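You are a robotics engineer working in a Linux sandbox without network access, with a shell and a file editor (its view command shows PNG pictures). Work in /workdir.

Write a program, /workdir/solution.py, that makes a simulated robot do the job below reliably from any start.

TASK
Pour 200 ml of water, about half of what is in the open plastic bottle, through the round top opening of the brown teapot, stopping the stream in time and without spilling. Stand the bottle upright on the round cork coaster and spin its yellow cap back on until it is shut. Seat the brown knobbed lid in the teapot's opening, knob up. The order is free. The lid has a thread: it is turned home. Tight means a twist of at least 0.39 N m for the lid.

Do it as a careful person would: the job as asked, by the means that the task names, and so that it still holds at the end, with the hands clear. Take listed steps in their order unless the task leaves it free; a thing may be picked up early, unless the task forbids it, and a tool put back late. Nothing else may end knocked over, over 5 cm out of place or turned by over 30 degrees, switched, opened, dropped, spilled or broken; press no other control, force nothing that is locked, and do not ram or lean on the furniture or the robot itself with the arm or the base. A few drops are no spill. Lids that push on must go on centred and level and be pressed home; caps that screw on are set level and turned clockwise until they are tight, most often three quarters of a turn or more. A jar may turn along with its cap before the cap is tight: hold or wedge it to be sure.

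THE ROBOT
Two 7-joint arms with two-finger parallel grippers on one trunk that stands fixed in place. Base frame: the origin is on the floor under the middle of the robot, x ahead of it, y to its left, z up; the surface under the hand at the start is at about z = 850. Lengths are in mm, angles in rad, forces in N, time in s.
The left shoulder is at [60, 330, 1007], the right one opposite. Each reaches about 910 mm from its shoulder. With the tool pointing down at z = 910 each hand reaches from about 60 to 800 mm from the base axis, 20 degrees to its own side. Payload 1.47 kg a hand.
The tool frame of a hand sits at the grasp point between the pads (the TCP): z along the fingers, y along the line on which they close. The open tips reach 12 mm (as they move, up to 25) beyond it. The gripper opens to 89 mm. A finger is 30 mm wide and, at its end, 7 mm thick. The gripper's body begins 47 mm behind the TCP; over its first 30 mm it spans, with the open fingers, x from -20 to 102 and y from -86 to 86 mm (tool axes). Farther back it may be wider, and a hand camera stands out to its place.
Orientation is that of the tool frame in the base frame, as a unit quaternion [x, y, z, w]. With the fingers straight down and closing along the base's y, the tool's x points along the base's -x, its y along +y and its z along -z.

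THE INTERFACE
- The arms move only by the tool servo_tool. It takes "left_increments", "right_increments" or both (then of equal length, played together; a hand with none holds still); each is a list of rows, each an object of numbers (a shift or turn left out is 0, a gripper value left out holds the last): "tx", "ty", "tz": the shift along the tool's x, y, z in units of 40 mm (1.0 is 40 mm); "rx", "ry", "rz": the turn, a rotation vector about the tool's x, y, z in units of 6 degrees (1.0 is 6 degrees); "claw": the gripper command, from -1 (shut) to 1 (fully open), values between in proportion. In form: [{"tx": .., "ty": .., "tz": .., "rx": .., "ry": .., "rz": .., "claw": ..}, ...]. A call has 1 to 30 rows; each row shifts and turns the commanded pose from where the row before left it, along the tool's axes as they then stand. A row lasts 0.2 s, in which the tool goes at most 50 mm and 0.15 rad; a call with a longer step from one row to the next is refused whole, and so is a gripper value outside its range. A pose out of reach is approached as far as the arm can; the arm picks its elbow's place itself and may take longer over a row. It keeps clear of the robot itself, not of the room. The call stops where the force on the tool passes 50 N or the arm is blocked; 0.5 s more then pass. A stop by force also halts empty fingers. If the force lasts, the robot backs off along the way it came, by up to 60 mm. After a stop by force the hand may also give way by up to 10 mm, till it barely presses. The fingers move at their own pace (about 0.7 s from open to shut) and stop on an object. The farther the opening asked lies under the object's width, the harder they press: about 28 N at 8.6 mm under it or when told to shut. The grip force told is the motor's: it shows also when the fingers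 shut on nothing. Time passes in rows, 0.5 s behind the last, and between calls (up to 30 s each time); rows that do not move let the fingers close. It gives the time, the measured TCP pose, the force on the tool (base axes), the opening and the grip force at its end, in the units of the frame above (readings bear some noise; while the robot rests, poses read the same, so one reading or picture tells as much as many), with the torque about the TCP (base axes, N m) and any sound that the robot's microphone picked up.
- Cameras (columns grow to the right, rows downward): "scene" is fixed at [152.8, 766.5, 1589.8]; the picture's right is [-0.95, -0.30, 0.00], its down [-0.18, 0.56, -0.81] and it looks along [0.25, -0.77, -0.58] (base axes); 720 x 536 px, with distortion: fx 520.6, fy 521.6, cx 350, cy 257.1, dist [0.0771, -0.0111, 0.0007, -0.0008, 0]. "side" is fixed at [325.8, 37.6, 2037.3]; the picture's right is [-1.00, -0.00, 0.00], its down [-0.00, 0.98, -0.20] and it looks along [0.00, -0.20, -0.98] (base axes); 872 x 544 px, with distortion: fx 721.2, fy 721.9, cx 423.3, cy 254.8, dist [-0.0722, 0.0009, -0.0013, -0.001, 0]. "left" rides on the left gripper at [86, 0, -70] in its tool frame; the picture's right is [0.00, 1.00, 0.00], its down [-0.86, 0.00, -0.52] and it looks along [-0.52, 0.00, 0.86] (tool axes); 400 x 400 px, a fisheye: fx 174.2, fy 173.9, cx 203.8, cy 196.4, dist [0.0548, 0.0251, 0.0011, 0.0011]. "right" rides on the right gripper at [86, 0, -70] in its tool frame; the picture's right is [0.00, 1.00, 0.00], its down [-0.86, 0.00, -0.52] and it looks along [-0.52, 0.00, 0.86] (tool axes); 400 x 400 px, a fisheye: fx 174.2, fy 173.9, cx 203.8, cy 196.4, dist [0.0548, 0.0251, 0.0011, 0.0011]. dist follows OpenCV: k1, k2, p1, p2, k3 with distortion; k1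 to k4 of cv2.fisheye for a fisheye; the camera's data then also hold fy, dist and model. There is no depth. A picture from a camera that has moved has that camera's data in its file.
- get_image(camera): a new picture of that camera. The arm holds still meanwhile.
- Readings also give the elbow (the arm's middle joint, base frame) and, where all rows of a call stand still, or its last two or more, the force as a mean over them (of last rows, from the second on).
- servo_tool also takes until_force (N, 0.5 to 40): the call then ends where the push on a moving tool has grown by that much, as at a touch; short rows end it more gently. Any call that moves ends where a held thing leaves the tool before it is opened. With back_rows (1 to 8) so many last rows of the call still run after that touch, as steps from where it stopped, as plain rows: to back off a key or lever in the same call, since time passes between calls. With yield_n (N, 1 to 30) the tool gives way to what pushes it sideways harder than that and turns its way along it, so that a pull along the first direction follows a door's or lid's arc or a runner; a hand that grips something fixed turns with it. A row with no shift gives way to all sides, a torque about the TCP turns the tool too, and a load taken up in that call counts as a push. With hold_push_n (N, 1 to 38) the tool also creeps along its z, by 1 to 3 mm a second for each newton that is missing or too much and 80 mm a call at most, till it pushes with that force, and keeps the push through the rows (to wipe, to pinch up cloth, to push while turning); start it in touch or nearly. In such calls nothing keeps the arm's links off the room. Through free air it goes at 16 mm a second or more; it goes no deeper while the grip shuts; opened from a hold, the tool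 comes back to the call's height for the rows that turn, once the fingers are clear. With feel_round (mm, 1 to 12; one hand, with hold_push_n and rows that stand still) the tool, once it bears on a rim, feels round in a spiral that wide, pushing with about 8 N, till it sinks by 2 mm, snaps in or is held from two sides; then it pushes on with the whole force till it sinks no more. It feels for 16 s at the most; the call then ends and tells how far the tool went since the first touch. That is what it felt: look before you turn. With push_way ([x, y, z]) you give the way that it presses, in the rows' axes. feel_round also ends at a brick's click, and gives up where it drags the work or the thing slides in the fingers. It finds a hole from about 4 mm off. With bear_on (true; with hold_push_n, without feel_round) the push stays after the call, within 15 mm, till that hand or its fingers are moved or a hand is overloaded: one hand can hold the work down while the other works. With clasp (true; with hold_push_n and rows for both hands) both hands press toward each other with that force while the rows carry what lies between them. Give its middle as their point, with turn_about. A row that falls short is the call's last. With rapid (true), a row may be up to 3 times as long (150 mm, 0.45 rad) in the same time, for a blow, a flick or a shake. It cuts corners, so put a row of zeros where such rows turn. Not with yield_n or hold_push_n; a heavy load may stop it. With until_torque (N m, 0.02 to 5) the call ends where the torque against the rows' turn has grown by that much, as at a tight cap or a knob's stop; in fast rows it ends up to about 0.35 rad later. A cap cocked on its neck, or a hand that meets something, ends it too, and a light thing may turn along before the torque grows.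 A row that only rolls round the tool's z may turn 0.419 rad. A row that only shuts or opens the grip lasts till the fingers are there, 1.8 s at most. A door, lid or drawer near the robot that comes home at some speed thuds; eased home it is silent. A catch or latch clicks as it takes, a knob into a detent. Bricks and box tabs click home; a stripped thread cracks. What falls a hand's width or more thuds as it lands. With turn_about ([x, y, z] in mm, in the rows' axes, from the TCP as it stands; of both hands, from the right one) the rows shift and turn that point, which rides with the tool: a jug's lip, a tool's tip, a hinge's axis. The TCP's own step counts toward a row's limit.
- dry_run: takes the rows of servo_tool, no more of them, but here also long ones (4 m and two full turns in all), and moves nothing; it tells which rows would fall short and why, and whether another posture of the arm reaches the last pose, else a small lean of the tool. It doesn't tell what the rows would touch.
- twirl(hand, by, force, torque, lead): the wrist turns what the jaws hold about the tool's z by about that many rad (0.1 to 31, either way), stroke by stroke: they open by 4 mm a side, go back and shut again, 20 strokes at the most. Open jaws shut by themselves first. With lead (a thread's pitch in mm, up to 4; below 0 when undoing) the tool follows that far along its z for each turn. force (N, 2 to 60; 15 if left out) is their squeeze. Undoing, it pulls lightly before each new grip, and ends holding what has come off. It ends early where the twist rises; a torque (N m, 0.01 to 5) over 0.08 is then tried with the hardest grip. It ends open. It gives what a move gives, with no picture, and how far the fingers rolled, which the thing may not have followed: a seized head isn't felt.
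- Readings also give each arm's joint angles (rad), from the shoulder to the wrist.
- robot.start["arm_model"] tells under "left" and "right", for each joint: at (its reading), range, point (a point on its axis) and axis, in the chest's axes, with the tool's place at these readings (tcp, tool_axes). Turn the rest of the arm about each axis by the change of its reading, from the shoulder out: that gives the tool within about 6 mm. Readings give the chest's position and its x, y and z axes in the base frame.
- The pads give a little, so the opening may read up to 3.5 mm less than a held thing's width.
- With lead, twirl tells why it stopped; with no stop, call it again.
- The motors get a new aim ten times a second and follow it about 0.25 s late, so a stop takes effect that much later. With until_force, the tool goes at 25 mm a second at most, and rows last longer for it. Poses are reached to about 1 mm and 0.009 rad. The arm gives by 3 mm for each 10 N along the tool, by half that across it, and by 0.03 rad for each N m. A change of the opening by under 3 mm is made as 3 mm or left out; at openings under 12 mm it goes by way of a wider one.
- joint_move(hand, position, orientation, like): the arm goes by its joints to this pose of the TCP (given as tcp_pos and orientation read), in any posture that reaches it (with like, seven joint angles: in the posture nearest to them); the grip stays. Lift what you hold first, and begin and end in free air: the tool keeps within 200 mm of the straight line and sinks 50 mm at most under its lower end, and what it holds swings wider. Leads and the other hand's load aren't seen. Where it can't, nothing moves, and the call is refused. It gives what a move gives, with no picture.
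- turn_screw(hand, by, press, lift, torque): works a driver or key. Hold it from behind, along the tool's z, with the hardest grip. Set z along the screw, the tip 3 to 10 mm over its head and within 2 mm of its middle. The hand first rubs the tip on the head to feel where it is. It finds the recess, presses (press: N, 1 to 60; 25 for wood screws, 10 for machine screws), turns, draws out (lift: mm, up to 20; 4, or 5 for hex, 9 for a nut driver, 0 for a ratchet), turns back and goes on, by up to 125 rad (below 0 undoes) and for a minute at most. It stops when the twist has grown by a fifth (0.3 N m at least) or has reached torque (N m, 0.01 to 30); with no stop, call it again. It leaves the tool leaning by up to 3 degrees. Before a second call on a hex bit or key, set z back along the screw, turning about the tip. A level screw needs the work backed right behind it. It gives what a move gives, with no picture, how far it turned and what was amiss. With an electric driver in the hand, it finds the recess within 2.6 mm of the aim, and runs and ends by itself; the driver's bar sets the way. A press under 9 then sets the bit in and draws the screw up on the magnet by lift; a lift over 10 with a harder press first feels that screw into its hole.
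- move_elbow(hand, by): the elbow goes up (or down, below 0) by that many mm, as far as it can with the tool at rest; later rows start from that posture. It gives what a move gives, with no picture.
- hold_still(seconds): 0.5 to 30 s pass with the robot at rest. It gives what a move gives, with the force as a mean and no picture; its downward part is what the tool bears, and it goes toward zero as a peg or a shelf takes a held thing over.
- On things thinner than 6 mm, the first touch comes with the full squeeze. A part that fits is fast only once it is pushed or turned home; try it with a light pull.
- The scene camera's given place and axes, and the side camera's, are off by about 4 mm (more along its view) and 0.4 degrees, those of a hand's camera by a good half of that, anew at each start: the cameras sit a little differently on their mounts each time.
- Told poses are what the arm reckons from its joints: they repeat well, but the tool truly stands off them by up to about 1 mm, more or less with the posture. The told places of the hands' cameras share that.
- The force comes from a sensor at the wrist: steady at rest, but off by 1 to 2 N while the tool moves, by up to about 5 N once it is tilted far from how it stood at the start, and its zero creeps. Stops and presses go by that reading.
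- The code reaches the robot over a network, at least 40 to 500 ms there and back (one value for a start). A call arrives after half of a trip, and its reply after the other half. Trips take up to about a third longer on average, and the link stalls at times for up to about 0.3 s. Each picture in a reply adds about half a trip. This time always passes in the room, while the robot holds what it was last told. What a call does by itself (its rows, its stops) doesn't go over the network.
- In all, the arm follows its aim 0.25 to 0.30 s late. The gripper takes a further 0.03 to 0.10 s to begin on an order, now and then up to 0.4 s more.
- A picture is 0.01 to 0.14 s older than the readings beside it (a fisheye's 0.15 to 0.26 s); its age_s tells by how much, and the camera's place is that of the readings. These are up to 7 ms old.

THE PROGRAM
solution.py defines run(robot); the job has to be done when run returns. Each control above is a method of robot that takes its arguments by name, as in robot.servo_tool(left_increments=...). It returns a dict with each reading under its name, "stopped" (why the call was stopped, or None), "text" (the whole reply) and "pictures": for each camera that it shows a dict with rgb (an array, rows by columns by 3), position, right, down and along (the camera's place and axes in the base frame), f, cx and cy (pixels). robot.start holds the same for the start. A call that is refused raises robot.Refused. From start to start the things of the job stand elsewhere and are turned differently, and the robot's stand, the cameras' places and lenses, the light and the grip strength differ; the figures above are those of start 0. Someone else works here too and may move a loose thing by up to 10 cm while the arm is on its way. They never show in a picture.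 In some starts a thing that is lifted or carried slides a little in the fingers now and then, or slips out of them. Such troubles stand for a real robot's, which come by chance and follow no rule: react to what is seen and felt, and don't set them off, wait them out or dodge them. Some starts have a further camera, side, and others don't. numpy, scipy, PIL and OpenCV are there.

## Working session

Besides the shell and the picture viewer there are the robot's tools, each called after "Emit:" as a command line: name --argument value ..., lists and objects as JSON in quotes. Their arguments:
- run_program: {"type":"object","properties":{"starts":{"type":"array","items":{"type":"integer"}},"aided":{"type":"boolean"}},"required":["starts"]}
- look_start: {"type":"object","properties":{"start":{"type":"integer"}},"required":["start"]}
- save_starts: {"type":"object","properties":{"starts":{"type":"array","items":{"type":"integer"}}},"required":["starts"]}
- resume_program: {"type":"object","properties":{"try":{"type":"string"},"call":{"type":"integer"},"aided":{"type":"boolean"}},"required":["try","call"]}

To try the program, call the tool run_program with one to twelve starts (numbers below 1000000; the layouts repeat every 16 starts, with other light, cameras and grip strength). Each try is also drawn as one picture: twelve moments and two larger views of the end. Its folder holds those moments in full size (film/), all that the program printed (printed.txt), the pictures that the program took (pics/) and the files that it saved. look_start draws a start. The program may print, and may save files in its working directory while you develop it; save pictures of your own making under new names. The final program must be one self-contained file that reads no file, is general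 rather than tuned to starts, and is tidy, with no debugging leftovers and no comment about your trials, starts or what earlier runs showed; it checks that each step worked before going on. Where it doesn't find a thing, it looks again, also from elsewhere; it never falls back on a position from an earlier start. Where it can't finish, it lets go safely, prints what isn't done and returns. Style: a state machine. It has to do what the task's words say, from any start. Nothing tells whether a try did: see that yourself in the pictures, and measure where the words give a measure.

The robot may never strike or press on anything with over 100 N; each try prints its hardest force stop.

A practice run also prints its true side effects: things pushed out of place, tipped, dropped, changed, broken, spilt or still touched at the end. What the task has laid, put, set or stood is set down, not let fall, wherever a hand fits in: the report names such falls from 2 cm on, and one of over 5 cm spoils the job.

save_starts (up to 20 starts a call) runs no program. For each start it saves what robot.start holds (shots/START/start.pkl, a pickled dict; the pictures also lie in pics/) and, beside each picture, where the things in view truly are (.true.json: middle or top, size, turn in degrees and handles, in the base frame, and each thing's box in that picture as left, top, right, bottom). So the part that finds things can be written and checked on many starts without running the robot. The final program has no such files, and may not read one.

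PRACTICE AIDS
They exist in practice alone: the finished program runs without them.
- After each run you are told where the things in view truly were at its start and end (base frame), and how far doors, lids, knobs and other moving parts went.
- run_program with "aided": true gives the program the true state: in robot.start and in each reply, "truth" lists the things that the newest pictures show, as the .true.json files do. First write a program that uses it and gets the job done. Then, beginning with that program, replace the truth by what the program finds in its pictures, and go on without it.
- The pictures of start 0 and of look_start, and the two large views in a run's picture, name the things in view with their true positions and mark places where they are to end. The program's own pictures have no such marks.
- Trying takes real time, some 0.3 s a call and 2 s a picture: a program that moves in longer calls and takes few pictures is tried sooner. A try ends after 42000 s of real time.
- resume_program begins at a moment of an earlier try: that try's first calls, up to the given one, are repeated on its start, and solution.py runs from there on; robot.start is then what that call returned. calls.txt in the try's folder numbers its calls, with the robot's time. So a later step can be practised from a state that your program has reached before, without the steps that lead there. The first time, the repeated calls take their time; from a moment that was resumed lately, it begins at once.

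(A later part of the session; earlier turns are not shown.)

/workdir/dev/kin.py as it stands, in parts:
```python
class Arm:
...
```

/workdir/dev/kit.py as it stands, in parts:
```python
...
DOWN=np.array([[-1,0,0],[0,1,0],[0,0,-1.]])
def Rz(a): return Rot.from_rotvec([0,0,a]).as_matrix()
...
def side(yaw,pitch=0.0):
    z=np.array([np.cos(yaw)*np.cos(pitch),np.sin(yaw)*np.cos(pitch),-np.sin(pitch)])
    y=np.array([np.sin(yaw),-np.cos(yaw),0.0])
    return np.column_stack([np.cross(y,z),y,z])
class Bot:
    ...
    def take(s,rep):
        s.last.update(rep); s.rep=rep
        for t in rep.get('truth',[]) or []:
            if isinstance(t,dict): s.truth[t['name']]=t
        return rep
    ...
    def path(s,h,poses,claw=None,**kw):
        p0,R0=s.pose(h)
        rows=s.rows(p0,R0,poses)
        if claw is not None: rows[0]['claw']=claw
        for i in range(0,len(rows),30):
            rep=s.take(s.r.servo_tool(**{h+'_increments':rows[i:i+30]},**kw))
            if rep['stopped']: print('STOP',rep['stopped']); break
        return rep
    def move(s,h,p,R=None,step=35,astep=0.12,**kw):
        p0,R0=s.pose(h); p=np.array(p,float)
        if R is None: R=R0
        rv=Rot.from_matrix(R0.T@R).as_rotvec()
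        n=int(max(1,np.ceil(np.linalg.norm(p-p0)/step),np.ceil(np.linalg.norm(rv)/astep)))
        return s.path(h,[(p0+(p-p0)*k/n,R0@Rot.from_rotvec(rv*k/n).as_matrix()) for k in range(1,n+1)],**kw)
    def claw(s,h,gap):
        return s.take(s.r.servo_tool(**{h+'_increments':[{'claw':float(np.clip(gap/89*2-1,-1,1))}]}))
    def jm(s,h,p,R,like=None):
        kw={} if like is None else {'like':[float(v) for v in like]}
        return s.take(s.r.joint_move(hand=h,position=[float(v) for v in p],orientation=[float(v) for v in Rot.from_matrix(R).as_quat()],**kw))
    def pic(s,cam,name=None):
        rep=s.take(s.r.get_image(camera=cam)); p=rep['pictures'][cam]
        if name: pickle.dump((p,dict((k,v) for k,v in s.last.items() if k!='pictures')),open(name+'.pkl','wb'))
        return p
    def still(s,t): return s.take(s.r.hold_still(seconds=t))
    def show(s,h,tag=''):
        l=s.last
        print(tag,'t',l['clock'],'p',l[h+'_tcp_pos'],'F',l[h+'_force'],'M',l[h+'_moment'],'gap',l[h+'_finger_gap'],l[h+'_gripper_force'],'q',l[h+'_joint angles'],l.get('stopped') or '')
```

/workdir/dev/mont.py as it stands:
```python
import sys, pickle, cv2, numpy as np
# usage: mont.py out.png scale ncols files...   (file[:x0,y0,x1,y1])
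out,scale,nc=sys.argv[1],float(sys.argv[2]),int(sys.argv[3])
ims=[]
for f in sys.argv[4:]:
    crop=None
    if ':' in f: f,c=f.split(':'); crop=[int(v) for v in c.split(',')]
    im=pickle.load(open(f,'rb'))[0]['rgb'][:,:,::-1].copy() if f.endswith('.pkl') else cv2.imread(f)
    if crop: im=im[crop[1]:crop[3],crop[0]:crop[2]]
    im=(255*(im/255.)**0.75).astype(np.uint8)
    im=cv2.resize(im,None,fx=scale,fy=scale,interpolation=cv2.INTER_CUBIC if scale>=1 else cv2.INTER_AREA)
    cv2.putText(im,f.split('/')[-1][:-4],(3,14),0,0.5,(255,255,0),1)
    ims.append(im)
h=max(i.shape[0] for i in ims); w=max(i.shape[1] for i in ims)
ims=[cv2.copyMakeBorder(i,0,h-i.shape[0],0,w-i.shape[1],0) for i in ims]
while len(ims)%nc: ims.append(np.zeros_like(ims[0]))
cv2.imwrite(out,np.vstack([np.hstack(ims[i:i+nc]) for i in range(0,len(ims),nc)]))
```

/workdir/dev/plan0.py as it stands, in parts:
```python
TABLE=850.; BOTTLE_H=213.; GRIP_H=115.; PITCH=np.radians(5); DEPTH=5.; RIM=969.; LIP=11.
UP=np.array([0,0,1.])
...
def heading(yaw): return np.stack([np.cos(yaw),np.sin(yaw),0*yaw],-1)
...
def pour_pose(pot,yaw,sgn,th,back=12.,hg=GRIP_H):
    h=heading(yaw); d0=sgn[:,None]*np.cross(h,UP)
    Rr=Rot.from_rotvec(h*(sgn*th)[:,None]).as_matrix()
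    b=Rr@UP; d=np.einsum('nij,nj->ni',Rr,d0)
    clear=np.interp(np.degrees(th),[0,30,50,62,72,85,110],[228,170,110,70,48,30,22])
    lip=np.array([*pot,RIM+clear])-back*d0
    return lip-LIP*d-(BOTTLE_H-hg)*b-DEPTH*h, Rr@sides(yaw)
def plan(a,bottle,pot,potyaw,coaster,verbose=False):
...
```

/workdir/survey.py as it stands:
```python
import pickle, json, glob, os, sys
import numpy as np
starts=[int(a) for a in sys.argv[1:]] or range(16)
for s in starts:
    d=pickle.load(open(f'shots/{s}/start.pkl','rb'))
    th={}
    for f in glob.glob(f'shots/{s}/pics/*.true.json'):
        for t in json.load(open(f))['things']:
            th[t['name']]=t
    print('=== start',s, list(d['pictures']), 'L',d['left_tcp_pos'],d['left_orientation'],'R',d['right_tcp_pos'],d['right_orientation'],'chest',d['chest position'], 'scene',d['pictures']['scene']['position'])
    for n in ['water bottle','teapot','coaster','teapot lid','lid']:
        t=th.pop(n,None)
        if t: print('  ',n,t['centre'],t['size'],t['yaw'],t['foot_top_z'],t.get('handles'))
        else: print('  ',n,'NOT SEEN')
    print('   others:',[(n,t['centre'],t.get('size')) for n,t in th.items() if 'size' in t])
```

```bash
cd /workdir && cut -c1-220 runs/004_start3/printed.txt | grep -v "^   W [567]" | head -44;  grep -n "^   W [567]" runs/004_start3/printed.txt | awk 'NR%2==1' | cut -c1-90; grep STOP runs/004_start3/printed.txt | cut -c1-400
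```

```text
{'m': np.float64(7.304205561267722), 'mpour': np.float64(7.304205561267722), 'yaw': np.float64(1.8325957145940461), 'q': array([ 1.234,  0.227, -0.836,  2.391,  1.738,  1.553, -2.527]), 'qhigh': array([ 1.213, -0.376, -0
park t 6.8 p [391.5, 340.6, 1236.4] F [-0.2, 0.0, -0.2] M [0.0, -0.02, 0.0] gap 88.8 0.0 q [2.4, -1.211, -0.396, 1.391, -1.079, 2.717, -3.061] 
   W start 9.4 [0.2, -0.06, 0.0] [0.0, 0.02, 0.0] 88.8 []
high t 11.8 p [378.5, -1.4, 1164.5] F [-0.6, -0.2, -1.2] M [0.2, 0.03, -0.08] gap 88.8 0.0 q [1.157, -0.349, -0.789, 2.272, 1.326, 1.306, -2.0] 
-1.2]
right_moment: [0.2, 0.03, -0.08]
right_finger_gap: 88.8
right_gripper_force: 0.0
right_joint angles: [1.157, -0.349, -0.789, 2.272, 1.326, 1.306, -2.0]
right_elbow: [67.9, -404.9, 1295.1]
chest position: [-0.1, 0.1, 1007.1]
chest axes: [[1.0, 0.0, 0.0001], [0.0, 1.0, 0.0], [-0.0001, 0.0, 1.0]]
   W high 14.5 [-0.44, -0.13, -1.21] [0.18, 0.03, -0.05] 88.8 []
far t 16.2 p [391.8, -55.3, 1025.4] F [-0.5, -0.1, -1.3] M [0.21, 0.05, -0.06] gap 88.8 0.2 q [1.154, 0.019, -1.075, 2.377, 1.388, 1.644, -2.405] 
pre t 17.5 p [378.0, -1.1, 963.7] F [-0.4, -0.3, -1.9] M [0.28, 0.07, -0.06] gap 88.8 0.1 q [1.162, 0.244, -0.953, 2.402, 1.6, 1.684, -2.552] 
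   W pre 20.1 [-0.49, -0.02, -1.32] [0.19, 0.04, -0.07] 88.8 []
at t 21.7 p [361.7, 61.1, 965.7] F [-0.3, -0.1, -1.4] M [0.22, 0.04, -0.03] gap 88.8 0.0 q [1.286, 0.237, -0.892, 2.391, 1.745, 1.566, -2.524] 
   W tare 24.4 [-0.43, -0.18, -1.36] [0.21, 0.04, -0.06] 88.8 []
   W tare 26.9 [-0.43, -0.17, -1.34] [0.24, 0.05, -0.05] 88.8 []
grip t 28.6 p [362.1, 60.7, 966.0] F [-1.0, -2.6, 1.6] M [0.15, 0.11, -0.06] gap 54.9 22.7 q [1.285, 0.237, -0.892, 2.391, 1.745, 1.567, -2.52] 
    {'name': 'water bottle', 'centre': [360.0, 67.0, 957.0], 'size': [64.0, 64.0, 213.0], 'yaw': 88.0, 'tilt': 0, 'foot_top_z': [850.0, 1063.0]}
   W grip 31.4 [-0.84, -2.42, 1.65] [0.16, 0.11, -0.03] 54.9 []
   W lift 35.1 [-0.33, -0.36, -5.49] [0.2, 0.05, -0.09] 54.9 []
   W lift 37.7 [-0.32, -0.35, -5.48] [0.18, 0.05, -0.04] 54.9 []
    {'name': 'water bottle', 'centre': [359.0, 68.0, 970.0], 'size': [64.0, 64.0, 213.0], 'yaw': 88.0, 'tilt': 0, 'foot_top_z': [863.0, 1076.0]}
   W lift2 42.2 [-0.52, -0.22, -5.48] [0.16, 0.04, -0.09] 54.9 []
over t 45.6 p [512.1, -226.5, 1099.2] F [-0.4, 0.2, -5.5] M [0.18, -0.04, -0.05] gap 54.9 23.1 q [1.037, -0.342, -1.239, 2.297, 1.267, 1.272, -2.145] 
   W over 48.2 [-0.43, -0.11, -5.11] [0.13, -0.04, -0.07] 54.9 []
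   W over 50.7 [-0.41, -0.1, -5.12] [0.15, -0.04, -0.05] 54.9 []
    {'name': 'water bottle', 'centre': [514.0, -221.0, 1089.0], 'size': [64.0, 64.0, 213.0], 'yaw': 58.0, 'tilt': 0, 'foot_top_z': [983.0, 1196.0]}
watch t 53.2 p [465.9, 217.9, 1170.2] F [0.1, 0.1, 0.1] M [-0.01, 0.01, 0.0] gap 88.8 0.2 q [2.918, -1.606, -0.145, 1.587, -1.552, 2.714, -3.063] 
   W 80 105.7 [-0.53, -0.25, -5.17] [0.17, -0.18, -0.08] 54.9 []
   W 80 107.2 [-0.56, -0.28, -5.08] [0.13, -0.17, -0.1] 54.9 []
   W 82 109.8 [-0.44, -0.16, -4.8] [0.12, -0.16, -0.06] 54.9 []
   W 82 111.3 [-0.44, -0.18, -4.69] [0.17, -0.17, -0.06] 54.9 []
   W 84 113.7 [-0.44, -0.32, -4.54] [0.13, -0.14, -0.07] 54.9 []
   W 84 115.2 [-0.42, -0.33, -4.4] [0.14, -0.14, -0.07] 54.9 []
   W 86 117.8 [-0.64, -0.01, -4.18] [0.12, -0.13, -0.09] 54.9 []
   W 86 119.3 [-0.67, -0.01, -4.04] [0.14, -0.13, -0.13] 54.9 []
   W 88 121.7 [-0.37, -0.26, -3.75] [0.13, -0.11, -0.08] 54.9 []
   W 88 123.2 [-0.35, -0.24, -3.59] [0.15, -0.11, -0.05] 54.9 []
   W 90 125.7 [-0.45, -0.34, -3.17] [0.14, -0.09, -0.05] 54.9 []
   W 90 127.3 [-0.44, -0.31, -3.04] [0.15, -0.09, -0.1] 54.9 []
end t 127.3 p [428.6, -203.8, 1008.3] F [-0.6, -0.4, -3.1] M [0.15, -0.09, -0.1] gap 54.9 22.8 q [0.993, -0.209, -1.326, 2.567, 1.326, 1.499, -0.927] 
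32:   W 56 59.1 [-0.42, -0.29, -5.2] [0.09, -0.16, -0.05] 54.9 []
34:   W 58 63.2 [-0.46, -0.07, -5.19] [0.15, -0.17, -0.09] 54.9 []
36:   W 60 67.1 [-0.36, -0.12, -5.23] [0.14, -0.17, -0.06] 54.9 []
38:   W 62 71.0 [-0.43, -0.15, -5.17] [0.12, -0.17, -0.08] 54.9 []
40:   W 64 75.0 [-0.35, -0.18, -5.22] [0.11, -0.17, -0.08] 54.9 []
42:   W 66 79.1 [-0.39, -0.23, -5.22] [0.1, -0.17, -0.04] 54.9 []
44:   W 68 83.0 [-0.43, -0.24, -5.32] [0.14, -0.18, -0.04] 54.9 []
46:   W 70 87.2 [-0.36, 0.07, -5.15] [0.13, -0.17, -0.09] 54.9 []
48:   W 72 91.0 [-0.4, -0.04, -5.21] [0.1, -0.18, -0.06] 54.9 []
50:   W 74 95.1 [-0.36, 0.03, -5.17] [0.12, -0.18, -0.08] 54.9 []
52:   W 76 99.0 [-0.5, -0.23, -5.26] [0.1, -0.18, -0.07] 54.9 []
54:   W 78 103.1 [-0.53, -0.05, -5.08] [0.14, -0.18, -0.07] 54.9 []
```

View /workdir/runs/004_start3/film.png

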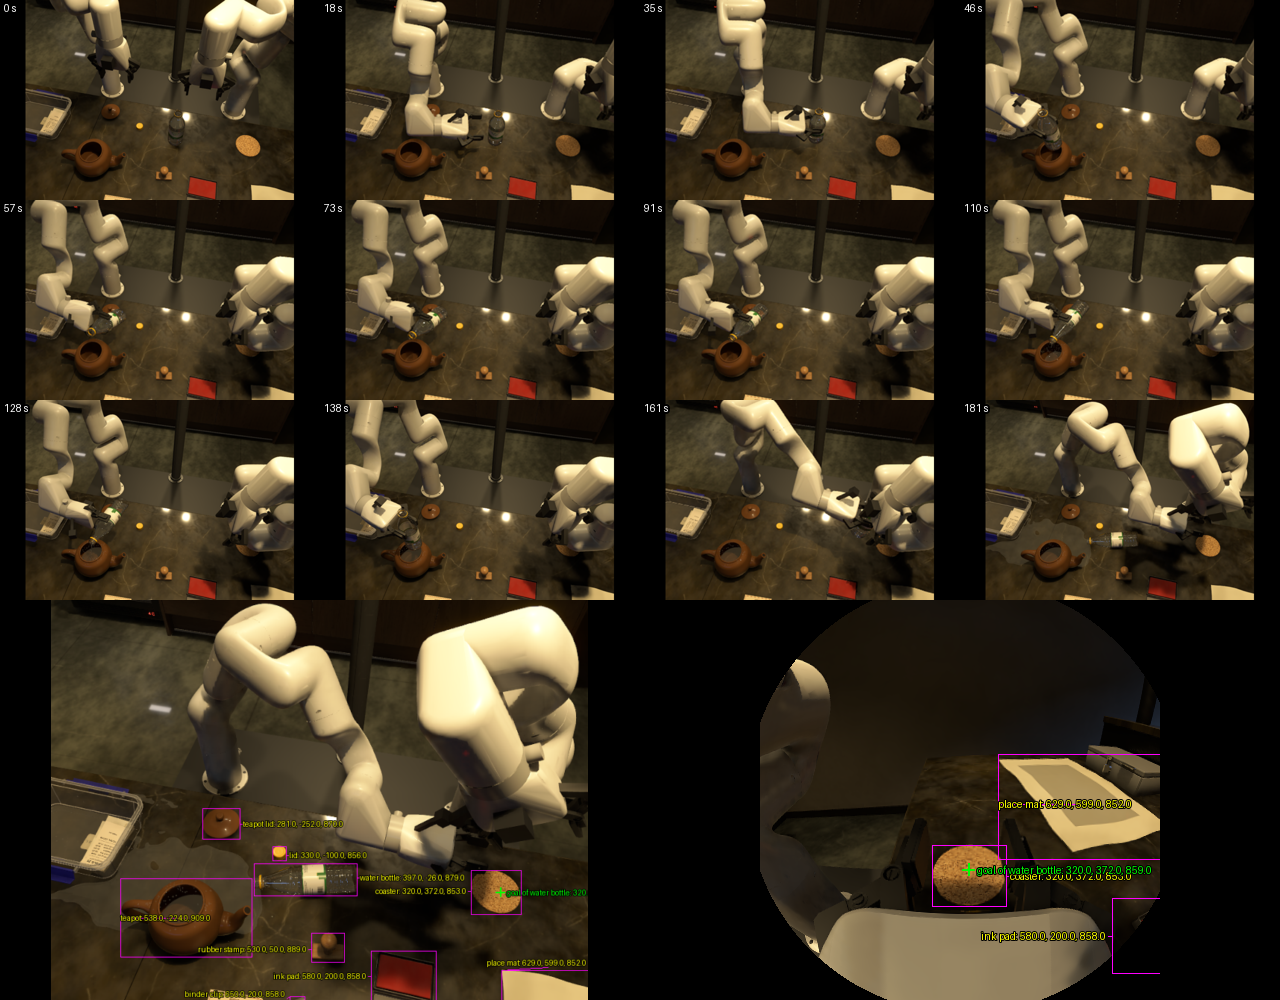

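```bash
cd /workdir && python3 dev/mont.py v/m.png 1 4 runs/004_start3/{b_high,b_far,b_pre,b_at,b_grip,pr56,pr82,pr90}.pkl
```

```text
(no output)
```

View /workdir/v/m.png

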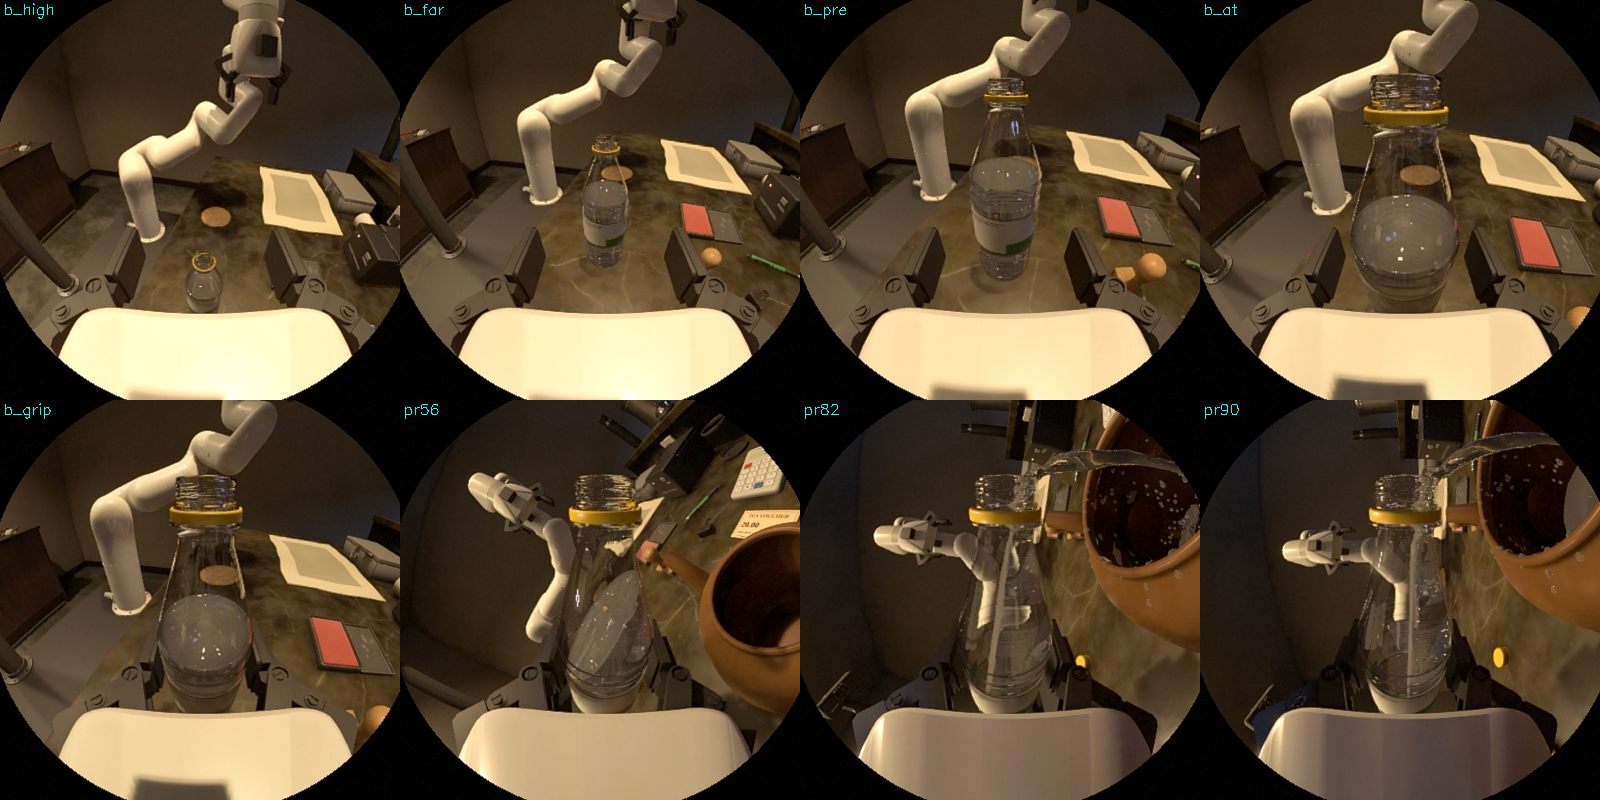

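```bash
cd /workdir && cat > dev/e4.py <<'EOF'
def run(robot):
    b=Bot(robot); T=b.truth; h='right'
    def sh(t): b.show(h,t)
    def wt(tag,t=3):
        r=b.still(t); print('W',tag,r['clock'],r[h+'_mean force'],r[h+'_finger_gap'],r[h+'_gripper_force'],r['left_mean force'][2]); return r[h+'_mean force'][2]
    bot=np.array(T['water bottle']['centre'][:2]); yaw=np.radians(T['teapot']['yaw'])
    pot=np.array(T['teapot']['centre'][:2])+3.5*np.array([np.cos(yaw),np.sin(yaw)]); co=np.array(T['coaster']['centre'][:2])
    a=Arm(robot.start,h); P=plan(a,bot,pot,yaw,co)
    b.move('left',[330,560,1250],Rz(np.radians(90))@DOWN); b.show('left','park')
    hd=heading(P['yaw']); R=side(P['yaw'],PITCH); p=np.array([*bot,TABLE+GRIP_H])-DEPTH*hd
    r=b.jm(h,p-65*hd+200*UP,R,P['qhigh'])
    b.move(h,p-65*hd); b.move(h,p,R,step=15); wt('tare')
    for i in range(3):
        b.move(h,p+15*UP,R); wt('empty up'); b.move(h,p,R); wt('empty down')
    for g in [62,59,56,52]:
        b.claw(h,g); wt('grip %d'%g,1)
    b.claw(h,89); b.claw(h,59)
    b.move(h,p+15*UP,R,step=5); wt('lift'); wt('lift')
    b.move(h,p+130*UP,R,step=20); wt('lift2')
    y2=np.array([P['y2']]); sg=np.array([P['sg']])
    def pp(d):
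        p,R=pour_pose(pot,y2,sg,np.radians(d)); return p[0],R[0]
    b.move(h,*pp(0),step=25,astep=.06); wt('over');wt('over')
    for i in range(4):
        b.move(h,pp(0)[0]+10*UP,pp(0)[1]); wt('o up'); b.move(h,*pp(0)); wt('o down')
    b.path(h,[pp(d) for d in range(4,61,4)]); wt('60')
    for i in range(5):
        b.path(h,[pp(d) for d in (64,68,70)]); wt('70'); b.path(h,[pp(d) for d in (66,62,60)]); wt('60')
    for i in range(6): wt('60 still',20)
    b.path(h,[pp(x) for x in np.linspace(56,0,15)]); wt('back'); wt('back')
    b.move(h,p+130*UP,R,step=25,astep=.06); wt('lift2'); b.move(h,p+15*UP,R,step=20); wt('lift')
    b.move(h,p-8*UP,R,step=2,until_force=4); sh('down')
    b.claw(h,89); wt('tare'); b.move(h,p-65*hd); b.pic('scene'); print(T['water bottle'])
EOF
cat dev/kit.py dev/kin.py dev/plan0.py dev/e4.py > solution.py
```

```text
(no output)
```

Emit:
run_program --starts '[3,14]' --aided true

```text
start 3: the program crashed; ended at 122 s after 54 calls; force stops 0; side effects: teapot tipped; water bottle tipped; teapot was pushed out of place; water bottle is still touched; teapot is still touched; picture: runs/005_start3/film.png
truly, at the start (base frame, mm): water bottle middle [360.0, 66.0, 956.0], turned 87.0 degrees; teapot middle [536.0, -224.0, 909.0], turned -84.0 degrees; coaster middle [320.0, 372.0, 853.0], turned 7.0 degrees; teapot lid middle [281.0, -252.0, 870.0], turned 148.0 degrees; lid middle [330.0, -100.0, 856.0], turned -90.0 degrees; rubber stamp middle [530.0, 50.0, 889.0], turned -80.0 degrees; ink pad middle [580.0, 200.0, 858.0], turned -90.0 degrees
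truly, at the end (base frame, mm): water bottle middle [440.0, -205.0, 1025.0], turned 64.0 degrees; teapot middle [469.0, -198.0, 916.0], turned -84.0 degrees; coaster middle [320.0, 372.0, 853.0], turned 7.0 degrees; teapot lid middle [281.0, -252.0, 870.0], turned 148.0 degrees; lid middle [330.0, -100.0, 856.0], turned -90.0 degrees; voucher card middle [668.0, -100.0, 850.0], turned -87.0 degrees; rubber stamp middle [530.0, 50.0, 889.0], turned -80.0 degrees; stapled receipt bundle middle [391.0, -480.0, 865.0], turned -95.0 degrees; binder clip middle [650.0, 20.0, 858.0], turned -60.0 degrees; back blue clip middle [500.0, -551.0, 905.0], turned to 160.0 degrees (shut 0.0, open 160.0); clear plastic box middle [388.0, -547.0, 891.0], turned -92.0 degrees; front blue clip middle [276.0, -543.0, 905.0], turned to 160.0 degrees (shut 0.0, open 160.0); calculator middle [800.0, -40.0, 860.0], turned -82.0 degrees; pen middle [720.0, 90.0, 855.0], turned -20.0 degrees
truly, parts that move: printer feed button slides from 0 (shut) to 3 (open) mm: -0 at the start, -0 to -0 on the way, -0 at the end; back blue clip turns from 0 (shut) to 160 (open) degrees: 160 at the start, 160 to 160 on the way, 160 at the end; front blue clip turns from 0 (shut) to 160 (open) degrees: 160 at the start, 160 to 160 on the way, 160 at the end
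park t 6.7 p [330.1, 560.2, 1249.7] F [-0.1, 0.0, -0.1] M [-0.01, -0.01, 0.01] gap 88.8 0.0 q [0.602, -0.449, -0.834, 1.421, -0.363, 2.007, -1.908] 
W tare 16.2 [-0.34, -0.15, -1.24] 88.8 0.0 -0.25
W empty up 20.5 [-0.4, -0.22, -1.3] 88.8 0.0 -0.27
W empty down 24.8 [-0.51, -0.11, -1.1] 88.8 0.1 -0.25
W empty up 29.2 [-0.3, -0.05, -1.5] 88.8 0.1 -0.22
W empty down 33.5 [-0.37, -0.26, -1.18] 88.8 0.1 -0.14
W empty up 37.9 [-0.46, -0.12, -1.41] 88.8 0.2 -0.26
W empty down 42.2 [-0.35, -0.15, -1.15] 88.8 0.1 -0.43
W grip 62 44.8 [-0.84, -0.22, -1.1] 62.0 0.1 -0.44
W grip 59 47.8 [-0.5, -0.76, -1.09] 60.5 5.0 -0.4
W grip 56 50.2 [-0.23, -0.82, -1.0] 58.4 11.3 -0.39
W grip 52 53.3 [-0.38, -0.5, -1.1] 57.2 17.3 -0.41
W lift 60.4 [-0.46, -0.09, -5.41] 60.1 3.7 -0.47
W lift 63.9 [-0.44, -0.05, -5.38] 60.1 3.5 -0.47
W lift2 69.3 [-0.29, -0.17, -5.45] 60.1 3.5 -0.42
W over 76.0 [-0.41, -0.08, -4.96] 60.1 3.6 -0.06
W over 79.6 [-0.43, -0.09, -4.93] 60.1 3.3 -0.05
W o up 83.9 [-0.12, -0.15, -5.2] 60.1 3.4 -0.1
W o down 88.3 [-0.35, -0.03, -4.91] 60.1 3.8 0.08
W o up 92.7 [-0.49, -0.14, -5.27] 60.1 3.4 0.12
W o down 97.2 [-0.46, -0.22, -5.24] 60.1 3.3 -0.04
W o up 101.5 [-0.3, -0.17, -5.22] 60.1 3.5 -0.04
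W o down 105.9 [-0.3, -0.14, -5.12] 60.1 3.0 -0.03
W o up 110.2 [-0.5, -0.21, -5.26] 60.1 3.2 0.0
W o down 114.6 [-0.39, -0.07, -5.33] 60.1 3.6 0.02
STOP stopped in row 14 (right hand): the held thing left the tool; the commanded pose is now the measured one
W 60 121.5 [-3.26, -0.83, 1.72] 59.5 3.9 -0.03
Traceback (most recent call last):
  File "solution.py", line 203, in run
    b.path(h,[pp(d) for d in (64,68,70)]); wt('70'); b.path(h,[pp(d) for d in (66,62,60)]); wt('60')
    ~~~~~~^^^^^^^^^^^^^^^^^^^^^^^^^^^^^^^
  File "solution.py", line 34, in path
    rep=s.take(s.r.servo_tool(**{h+'_increments':rows[i:i+30]},**kw))
               ~~~~~~~~~~~~~~^^^^^^^^^^^^^^^^^^^^^^^^^^^^^^^^^^^^^^^
Refused: row 1 steps farther than a row can; nothing moved

start 14: the program ran to its end; ended at 322 s after 91 calls; force stops 0; side effects: none; picture: runs/005_start14/film.png
truly, at the start (base frame, mm): water bottle middle [291.0, 78.0, 956.0], turned 11.0 degrees; teapot middle [417.0, -186.0, 909.0], turned 97.0 degrees; coaster middle [254.0, 392.0, 853.0], turned 20.0 degrees; teapot lid middle [272.0, -257.0, 870.0], turned 96.0 degrees; rubber stamp middle [480.0, 100.0, 889.0], turned -80.0 degrees; ink pad middle [530.0, 250.0, 858.0], turned -90.0 degrees; lid middle [280.0, -50.0, 856.0], turned -90.0 degrees
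truly, at the end (base frame, mm): water bottle middle [291.0, 93.0, 956.0], turned 14.0 degrees; teapot middle [417.0, -186.0, 909.0], turned 97.0 degrees; coaster middle [254.0, 392.0, 853.0], turned 20.0 degrees; teapot lid middle [272.0, -257.0, 870.0], turned 96.0 degrees; lid middle [280.0, -50.0, 856.0], turned -90.0 degrees; rubber stamp middle [480.0, 100.0, 889.0], turned -80.0 degrees; binder clip middle [600.0, 70.0, 858.0], turned -60.0 degrees; ink pad middle [530.0, 250.0, 858.0], turned -90.0 degrees; voucher card middle [618.0, -50.0, 850.0], turned -87.0 degrees; pen middle [670.0, 140.0, 855.0], turned -20.0 degrees
truly, parts that move: back blue clip turns from 0 (shut) to 160 (open) degrees: 160 at the start, 160 to 160 on the way, 160 at the end; front blue clip turns from 0 (shut) to 160 (open) degrees: 160 at the start, 160 to 160 on the way, 160 at the end
1, -0.64, 0.33] 58.4 9.2 0.09
W grip 52 53.2 [-1.13, -0.91, 0.57] 56.4 16.5 0.1
W lift 60.4 [-0.45, -0.2, -3.85] 60.1 3.3 0.1
W lift 63.9 [-0.48, -0.23, -3.89] 60.1 3.6 0.13
W lift2 69.3 [-0.81, -0.13, -3.42] 58.8 0.0 -0.08
STOP stopped in row 1 (right hand): the held thing left the tool; the commanded pose is now the measured one
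W over 73.8 [-0.79, 0.02, 0.09] 58.8 0.0 -0.19
W over 77.3 [-0.8, 0.01, 0.03] 58.8 0.1 -0.2
W o up 83.1 [-0.38, -0.7, -0.07] 58.8 0.1 -0.21
W o down 87.5 [-0.79, -0.62, -0.01] 58.8 0.0 -0.18
W o up 91.9 [-0.44, -0.5, -0.04] 58.8 0.1 -0.19
W o down 96.3 [-0.98, -0.56, 0.04] 58.8 0.0 -0.21
W o up 100.6 [-0.58, -0.45, -0.18] 58.8 0.1 -0.19
W o down 105.0 [-0.78, -0.48, 0.16] 58.8 0.1 -0.11
W o up 109.4 [-0.39, -0.47, 0.14] 58.8 0.1 -0.09
W o down 113.8 [-0.91, -0.64, 0.16] 58.8 0.1 -0.03
W 60 121.0 [-0.71, -0.59, 0.06] 58.8 0.0 0.13
W 70 125.7 [-0.87, -0.66, 0.12] 58.8 0.0 0.04
W 60 130.5 [-0.81, -0.38, 0.0] 58.8 0.0 0.02
W 70 135.3 [-0.66, -0.7, 0.04] 58.8 0.0 -0.31
W 60 140.1 [-0.54, -0.5, 0.24] 58.8 0.1 -0.12
W 70 144.9 [-0.65, -0.5, 0.62] 58.8 0.0 0.0
W 60 149.8 [-1.04, -0.99, 0.4] 58.8 0.0 -0.07
W 70 154.6 [-0.44, -0.63, -0.25] 58.8 0.0 -0.08
W 60 159.4 [-0.87, -0.6, 0.14] 58.8 0.0 -0.08
W 70 164.1 [-0.84, -0.66, 0.11] 58.8 0.1 0.01
W 60 168.9 [-0.99, -0.85, 0.13] 58.8 0.0 0.01
W 60 still 189.5 [-1.0, -0.88, 0.1] 58.8 0.1 0.03
W 60 still 210.1 [-1.01, -0.88, 0.1] 58.8 0.0 0.05
W 60 still 230.7 [-1.02, -0.92, 0.07] 58.8 0.2 0.04
W 60 still 251.2 [-1.08, -0.95, 0.01] 58.8 0.0 0.1
W 60 still 271.8 [-1.03, -1.03, -0.05] 58.8 0.0 0.15
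W 60 still 292.4 [-0.99, -1.04, -0.02] 58.8 0.1 0.14
W back 299.6 [-1.03, -1.04, -0.05] 58.8 0.0 0.17
W back 303.1 [-1.01, -1.04, -0.04] 58.8 0.0 0.17
W lift2 309.7 [-0.74, -0.74, 0.11] 58.8 0.0 0.05
W lift 315.1 [-3.45, -0.17, 4.97] 60.5 3.6 0.23
STOP stopped in row 3 (right hand): the force on the tool changed by as much as was asked; the commanded pose now lies on the row's line, as far along as the tool got
down t 316.3 p [290.0, 73.5, 979.1] F [-1.1, -0.5, 0.4] M [-0.16, -0.04, -0.11] gap 60.1 2.9 q [1.143, -0.216, -0.433, 2.723, 2.117, 1.038, -2.679] stopped in row 3 (right hand): the force on the tool changed by as much as was asked; the commanded pose now lies on the row's line, as far along as the tool got
W tare 320.9 [-0.99, -0.67, -0.01] 88.8 0.0 0.29
{'name': 'water bottle', 'centre': [291.0, 93.0, 956.0], 'size': [64.0, 64.0, 213.0], 'yaw': 14.0, 'tilt': 0, 'foot_top_z': [850.0, 1063.0]}
```

```bash
cd /workdir && cat > dev/e5.py <<'EOF'
def run(robot):
    b=Bot(robot); T=b.truth; h='right'
    def wt(t=2):
        r=b.still(t); return r[h+'_mean force']+r['left_mean force']
    def series(tag,rows,n,alt=False):
        o=[]
        for i in range(n):
            s=-1 if alt and i%2 else 1
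            if rows: b.take(robot.servo_tool(right_increments=[{k:v*s for k,v in r.items()} for r in rows]))
            o.append(wt())
        o=np.array(o); print(tag,'diff sd',np.diff(o,axis=0).std(0),'sd',o.std(0)); print('    z',o[:,2])
    a=Arm(robot.start,h)
    R=side(np.radians(75),PITCH)@Rz(1.2)
    b.jm(h,[430,-200,1200],R,[1.0,-0.3,-1.3,2.3,1.3,1.3,-1.0])
    series('rest',None,12)
    series('zero',[{'tx':0.0}],12)
    series('zero5',[{'tx':0.0}]*5,12)
    series('1deg',[{'rz':1/6,'ty':0.04}],20)
    series('3deg',[{'rz':-.5,'ty':-0.12}],12)
    series('1degx8',[{'rz':1/6,'ty':0.04}]*8,14,True)
    series('8deg',[{'rz':8/6,'ty':0.32}],14,True)
    series('slow',[{'rz':.2/6,'ty':0.008}]*20,12,True)
    o=[]
    for i in range(20):
        r=b.take(robot.servo_tool(right_increments=[{'rz':1/6*(-1)**i}]+[{'tx':0.0}]*5)); o.append((r['clock'],r[h+'_mean force'][2]))
    print(o)
    o=[]
    for i in range(14):
        r=b.still(.5); o.append((r['clock'],r[h+'_mean force'][2]))
    print(o)
EOF
cat dev/kit.py dev/kin.py dev/plan0.py dev/e5.py > solution.py
```

```text
(no output)
```

Emit:
run_program --starts '[14]'

```text
start 14: the program ran to its end; ended at 486 s after 239 calls; force stops 0; side effects: none; picture: runs/006_start14/film.png
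truly, at the start (base frame, mm): water bottle middle [291.0, 78.0, 956.0], turned 11.0 degrees; teapot middle [417.0, -186.0, 909.0], turned 97.0 degrees; coaster middle [254.0, 392.0, 853.0], turned 20.0 degrees; teapot lid middle [272.0, -257.0, 870.0], turned 96.0 degrees; rubber stamp middle [480.0, 100.0, 889.0], turned -80.0 degrees; ink pad middle [530.0, 250.0, 858.0], turned -90.0 degrees; lid middle [280.0, -50.0, 856.0], turned -90.0 degrees
truly, at the end (base frame, mm): water bottle middle [291.0, 78.0, 956.0], turned 11.0 degrees; teapot middle [417.0, -186.0, 909.0], turned 97.0 degrees; coaster middle [254.0, 392.0, 853.0], turned 20.0 degrees; teapot lid middle [272.0, -257.0, 870.0], turned 96.0 degrees; rubber stamp middle [480.0, 100.0, 889.0], turned -80.0 degrees; lid middle [280.0, -50.0, 856.0], turned -90.0 degrees; ink pad middle [530.0, 250.0, 858.0], turned -90.0 degrees; back blue clip middle [450.0, -501.0, 905.0], turned to 160.0 degrees (shut 0.0, open 160.0); stapled receipt bundle middle [341.0, -430.0, 865.0], turned -95.0 degrees; voucher card middle [618.0, -50.0, 850.0], turned -87.0 degrees
truly, parts that move: back blue clip turns from 0 (shut) to 160 (open) degrees: 160 at the start, 160 to 160 on the way, 160 at the end; front blue clip turns from 0 (shut) to 160 (open) degrees: 160 at the start, 160 to 160 on the way, 160 at the end
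rest diff sd [0.012 0.013 0.017 0.011 0.017 0.017] sd [0.019 0.023 0.02  0.01  0.021 0.025]
    z [0.3  0.32 0.32 0.35 0.34 0.35 0.35 0.35 0.33 0.32 0.29 0.31]
zero diff sd [0.015 0.02  0.026 0.019 0.018 0.017] sd [0.016 0.018 0.031 0.042 0.02  0.02 ]
    z [0.33 0.35 0.32 0.33 0.35 0.41 0.41 0.39 0.36 0.35 0.33 0.32]
zero5 diff sd [0.019 0.027 0.031 0.025 0.014 0.022] sd [0.035 0.032 0.029 0.024 0.016 0.036]
    z [0.28 0.26 0.22 0.27 0.25 0.24 0.21 0.19 0.2  0.25 0.24 0.28]
1deg diff sd [0.24  0.33  0.276 0.029 0.024 0.017] sd [0.17  0.186 0.18  0.035 0.037 0.035]
    z [ 0.19  0.27  0.19  0.57  0.18  0.27  0.48  0.09  0.18  0.35 -0.17  0.17  0.42  0.25  0.07  0.24 -0.2   0.19  0.08  0.15]
3deg diff sd [0.236 0.207 0.218 0.096 0.04  0.076] sd [0.141 0.169 0.146 0.113 0.115 0.075]
    z [ 0.09 -0.04  0.05  0.    0.18 -0.05 -0.02 -0.03 -0.14 -0.22  0.36  0.13]
1degx8 diff sd [0.324 0.226 0.197 0.087 0.093 0.118] sd [0.244 0.138 0.163 0.069 0.075 0.101]
    z [ 0.25 -0.19 -0.2  -0.37 -0.12  0.06  0.14 -0.08  0.05 -0.09 -0.08  0.2   0.06  0.  ]
8deg diff sd [0.199 0.185 0.272 0.097 0.141 0.189] sd [0.135 0.142 0.178 0.119 0.113 0.121]
    z [-0.04  0.07  0.11 -0.12 -0.27 -0.24  0.15 -0.14  0.29 -0.12 -0.21  0.19  0.22 -0.12]
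slow diff sd [0.209 0.267 0.31  0.02  0.038 0.092] sd [0.15  0.158 0.191 0.026 0.064 0.099]
    z [-0.03  0.35 -0.05  0.01 -0.19  0.34  0.02 -0.34  0.    0.14  0.18 -0.07]
[(436.1, -0.11), (437.9, -0.17), (439.7, -0.42), (441.5, 0.06), (443.3, 0.13), (445.1, -0.05), (446.9, 0.25), (448.7, 0.07), (450.5, -0.28), (452.4, 0.25), (454.2, -0.16), (456.0, -0.2), (457.8, -0.06), (459.6, -0.16), (461.4, 0.0), (463.2, -0.05), (465.0, 0.01), (466.8, -0.1), (468.6, 0.1), (470.4, -0.11)]
[(471.5, -0.12), (472.6, -0.12), (473.7, -0.13), (474.8, -0.12), (475.8, -0.11), (476.9, -0.11), (478.0, -0.12), (479.1, -0.14), (480.1, -0.12), (481.2, -0.12), (482.3, -0.13), (483.4, -0.12), (484.4, -0.15), (485.5, -0.14)]
```

Emit:
save_starts --starts '[100,101,102,103,104,105,106,107,108,109,110,111,112,113,114,115,116,117,118,119]'

```text
shots/100: start.pkl, pics/000_scene.true.json, pics/000_right.true.json, pics/000_left.true.json, pics/000_side.true.json
shots/101: start.pkl, pics/000_scene.true.json, pics/000_right.true.json, pics/000_left.true.json, pics/000_side.true.json
shots/102: start.pkl, pics/000_scene.true.json, pics/000_right.true.json, pics/000_left.true.json, pics/000_side.true.json
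shots/103: start.pkl, pics/000_scene.true.json, pics/000_right.true.json, pics/000_left.true.json, pics/000_side.true.json
shots/104: start.pkl, pics/000_scene.true.json, pics/000_right.true.json, pics/000_left.true.json, pics/000_side.true.json
shots/105: start.pkl, pics/000_scene.true.json, pics/000_right.true.json, pics/000_left.true.json, pics/000_side.true.json
shots/106: start.pkl, pics/000_scene.true.json, pics/000_right.true.json, pics/000_left.true.json, pics/000_side.true.json
shots/107: start.pkl, pics/000_scene.true.json, pics/000_right.true.json, pics/000_left.true.json, pics/000_side.true.json
shots/108: start.pkl, pics/000_scene.true.json, pics/000_right.true.json, pics/000_left.true.json, pics/000_side.true.json
shots/109: start.pkl, pics/000_scene.true.json, pics/000_right.true.json, pics/000_left.true.json, pics/000_side.true.json
shots/110: start.pkl, pics/000_scene.true.json, pics/000_right.true.json, pics/000_left.true.json, pics/000_side.true.json
shots/111: start.pkl, pics/000_scene.true.json, pics/000_right.true.json, pics/000_left.true.json, pics/000_side.true.json
shots/112: start.pkl, pics/000_scene.true.json, pics/000_right.true.json, pics/000_left.true.json, pics/000_side.true.json
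shots/113: start.pkl, pics/000_scene.true.json, pics/000_right.true.json, pics/000_left.true.json, pics/000_side.true.json
shots/114: start.pkl, pics/000_scene.true.json, pics/000_right.true.json, pics/000_left.true.json, pics/000_side.true.json
shots/115: start.pkl, pics/000_scene.true.json, pics/000_right.true.json, pics/000_left.true.json, pics/000_side.true.json
shots/116: start.pkl, pics/000_scene.true.json, pics/000_right.true.json, pics/000_left.true.json, pics/000_side.true.json
shots/117: start.pkl, pics/000_scene.true.json, pics/000_right.true.json, pics/000_left.true.json, pics/000_side.true.json
shots/118: start.pkl, pics/000_scene.true.json, pics/000_right.true.json, pics/000_left.true.json, pics/000_side.true.json
shots/119: start.pkl, pics/000_scene.true.json, pics/000_right.true.json, pics/000_left.true.json, pics/000_side.true.json
```

Emit:
save_starts --starts '[120,121,122,123,124,125,126,127,128,129,130,131,132,133,134,135,136,137,138,139]'

```text
shots/120: start.pkl, pics/000_scene.true.json, pics/000_right.true.json, pics/000_left.true.json, pics/000_side.true.json
shots/121: start.pkl, pics/000_scene.true.json, pics/000_right.true.json, pics/000_left.true.json, pics/000_side.true.json
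shots/122: start.pkl, pics/000_scene.true.json, pics/000_right.true.json, pics/000_left.true.json, pics/000_side.true.json
shots/123: start.pkl, pics/000_scene.true.json, pics/000_right.true.json, pics/000_left.true.json, pics/000_side.true.json
shots/124: start.pkl, pics/000_scene.true.json, pics/000_right.true.json, pics/000_left.true.json, pics/000_side.true.json
shots/125: start.pkl, pics/000_scene.true.json, pics/000_right.true.json, pics/000_left.true.json, pics/000_side.true.json
shots/126: start.pkl, pics/000_scene.true.json, pics/000_right.true.json, pics/000_left.true.json, pics/000_side.true.json
shots/127: start.pkl, pics/000_scene.true.json, pics/000_right.true.json, pics/000_left.true.json, pics/000_side.true.json
shots/128: start.pkl, pics/000_scene.true.json, pics/000_right.true.json, pics/000_left.true.json, pics/000_side.true.json
shots/129: start.pkl, pics/000_scene.true.json, pics/000_right.true.json, pics/000_left.true.json, pics/000_side.true.json
shots/130: start.pkl, pics/000_scene.true.json, pics/000_right.true.json, pics/000_left.true.json, pics/000_side.true.json
shots/131: start.pkl, pics/000_scene.true.json, pics/000_right.true.json, pics/000_left.true.json, pics/000_side.true.json
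shots/132: start.pkl, pics/000_scene.true.json, pics/000_right.true.json, pics/000_left.true.json, pics/000_side.true.json
shots/133: start.pkl, pics/000_scene.true.json, pics/000_right.true.json, pics/000_left.true.json, pics/000_side.true.json
shots/134: start.pkl, pics/000_scene.true.json, pics/000_right.true.json, pics/000_left.true.json, pics/000_side.true.json
shots/135: start.pkl, pics/000_scene.true.json, pics/000_right.true.json, pics/000_left.true.json, pics/000_side.true.json
shots/136: start.pkl, pics/000_scene.true.json, pics/000_right.true.json, pics/000_left.true.json, pics/000_side.true.json
shots/137: start.pkl, pics/000_scene.true.json, pics/000_right.true.json, pics/000_left.true.json, pics/000_side.true.json
shots/138: start.pkl, pics/000_scene.true.json, pics/000_right.true.json, pics/000_left.true.json, pics/000_side.true.json
shots/139: start.pkl, pics/000_scene.true.json, pics/000_right.true.json, pics/000_left.true.json, pics/000_side.true.json
```

```bash
cd /workdir && python3 survey.py 4 100 116 132 | cut -c1-200 | grep -v others; python3 -c "
import cv2, numpy as np, os
ims=[cv2.resize(cv2.imread(f'shots/{s}/pics/000_right.png'),(200,200),interpolation=cv2.INTER_AREA) for s in range(100,140)]
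cv2.imwrite('v/h.png',np.vstack([np.hstack(ims[i:i+8]) for i in range(0,40,8)]))
"
```

```text
=== start 4 ['scene', 'right', 'left', 'side'] L [385.3, 70.8, 1177.0] [0.0, 1.0, 0.0, 0.0] R [259.3, -188.3, 1302.7] [0.0, 1.0, 0.0, 0.0] chest [0.0, 0.0, 1007.0] scene [-288.4 -348.1 1753. ]
   water bottle [228.0, -94.0, 956.0] [64.0, 64.0, 213.0] -94.0 [850.0, 1063.0] None
   teapot [509.0, -216.0, 909.0] [253.0, 140.0, 119.0] 86.0 [850.0, 969.0] [[516.0, -95.0, 918.0]]
   coaster [302.0, 409.0, 853.0] [100.0, 100.0, 6.0] -156.0 [850.0, 856.0] None
   teapot lid [361.0, -233.0, 870.0] [86.0, 86.0, 40.0] -72.0 [850.0, 890.0] [[361.0, -233.0, 886.0]]
   lid [330.0, -50.0, 856.0] [32.0, 32.0, 13.0] -90.0 [850.0, 863.0] None
=== start 100 ['scene', 'right', 'left', 'side'] L [381.4, 87.4, 1217.5] [0.001, 1.0, 0.001, -0.001] R [337.7, -198.7, 1234.9] [0.0, 1.0, 0.001, 0.001] chest [0.1, 0.0, 1007.0] scene [ -28.1    8.6 14
   water bottle [228.0, -94.0, 956.0] [64.0, 64.0, 213.0] -94.0 [850.0, 1063.0] None
   teapot [509.0, -216.0, 909.0] [253.0, 140.0, 119.0] 86.0 [850.0, 969.0] [[516.0, -95.0, 918.0]]
   coaster [302.0, 409.0, 853.0] [100.0, 100.0, 6.0] -156.0 [850.0, 856.0] None
   teapot lid [361.0, -233.0, 870.0] [86.0, 86.0, 40.0] -72.0 [850.0, 890.0] [[361.0, -233.0, 886.0]]
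   lid [330.0, -50.0, 856.0] [32.0, 32.0, 13.0] -90.0 [850.0, 863.0] None
=== start 116 ['scene', 'right', 'left', 'side'] L [315.2, 60.7, 1226.7] [-0.002, 1.0, 0.0, 0.001] R [317.2, -228.9, 1257.9] [0.0, 1.0, -0.001, 0.0] chest [-0.1, 0.0, 1007.0] scene [ -25.5    8.9 1500
   water bottle [228.0, -94.0, 956.0] [64.0, 64.0, 213.0] -94.0 [850.0, 1063.0] None
   teapot [509.0, -216.0, 909.0] [253.0, 140.0, 119.0] 86.0 [850.0, 969.0] [[516.0, -95.0, 918.0]]
   coaster [302.0, 409.0, 853.0] [100.0, 100.0, 6.0] -156.0 [850.0, 856.0] None
   teapot lid [361.0, -233.0, 870.0] [86.0, 86.0, 40.0] -72.0 [850.0, 890.0] [[361.0, -233.0, 886.0]]
   lid [330.0, -50.0, 856.0] [32.0, 32.0, 13.0] -90.0 [850.0, 863.0] None
=== start 132 ['scene', 'right', 'left', 'side'] L [378.7, 98.7, 1207.7] [0.0, 1.0, 0.0, 0.0] R [302.8, -248.4, 1211.0] [0.0, 1.0, 0.001, 0.001] chest [-0.0, 0.1, 1007.0] scene [-353.3 -486.  1569.7]
   water bottle [228.0, -94.0, 956.0] [64.0, 64.0, 213.0] -94.0 [850.0, 1063.0] None
   teapot [509.0, -216.0, 909.0] [253.0, 140.0, 119.0] 86.0 [850.0, 969.0] [[516.0, -95.0, 918.0]]
   coaster [302.0, 409.0, 853.0] [100.0, 100.0, 6.0] -156.0 [850.0, 856.0] None
   teapot lid [361.0, -233.0, 870.0] [86.0, 86.0, 40.0] -72.0 [850.0, 890.0] [[361.0, -233.0, 886.0]]
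   lid [330.0, -50.0, 856.0] [32.0, 32.0, 13.0] -90.0 [850.0, 863.0] None
```

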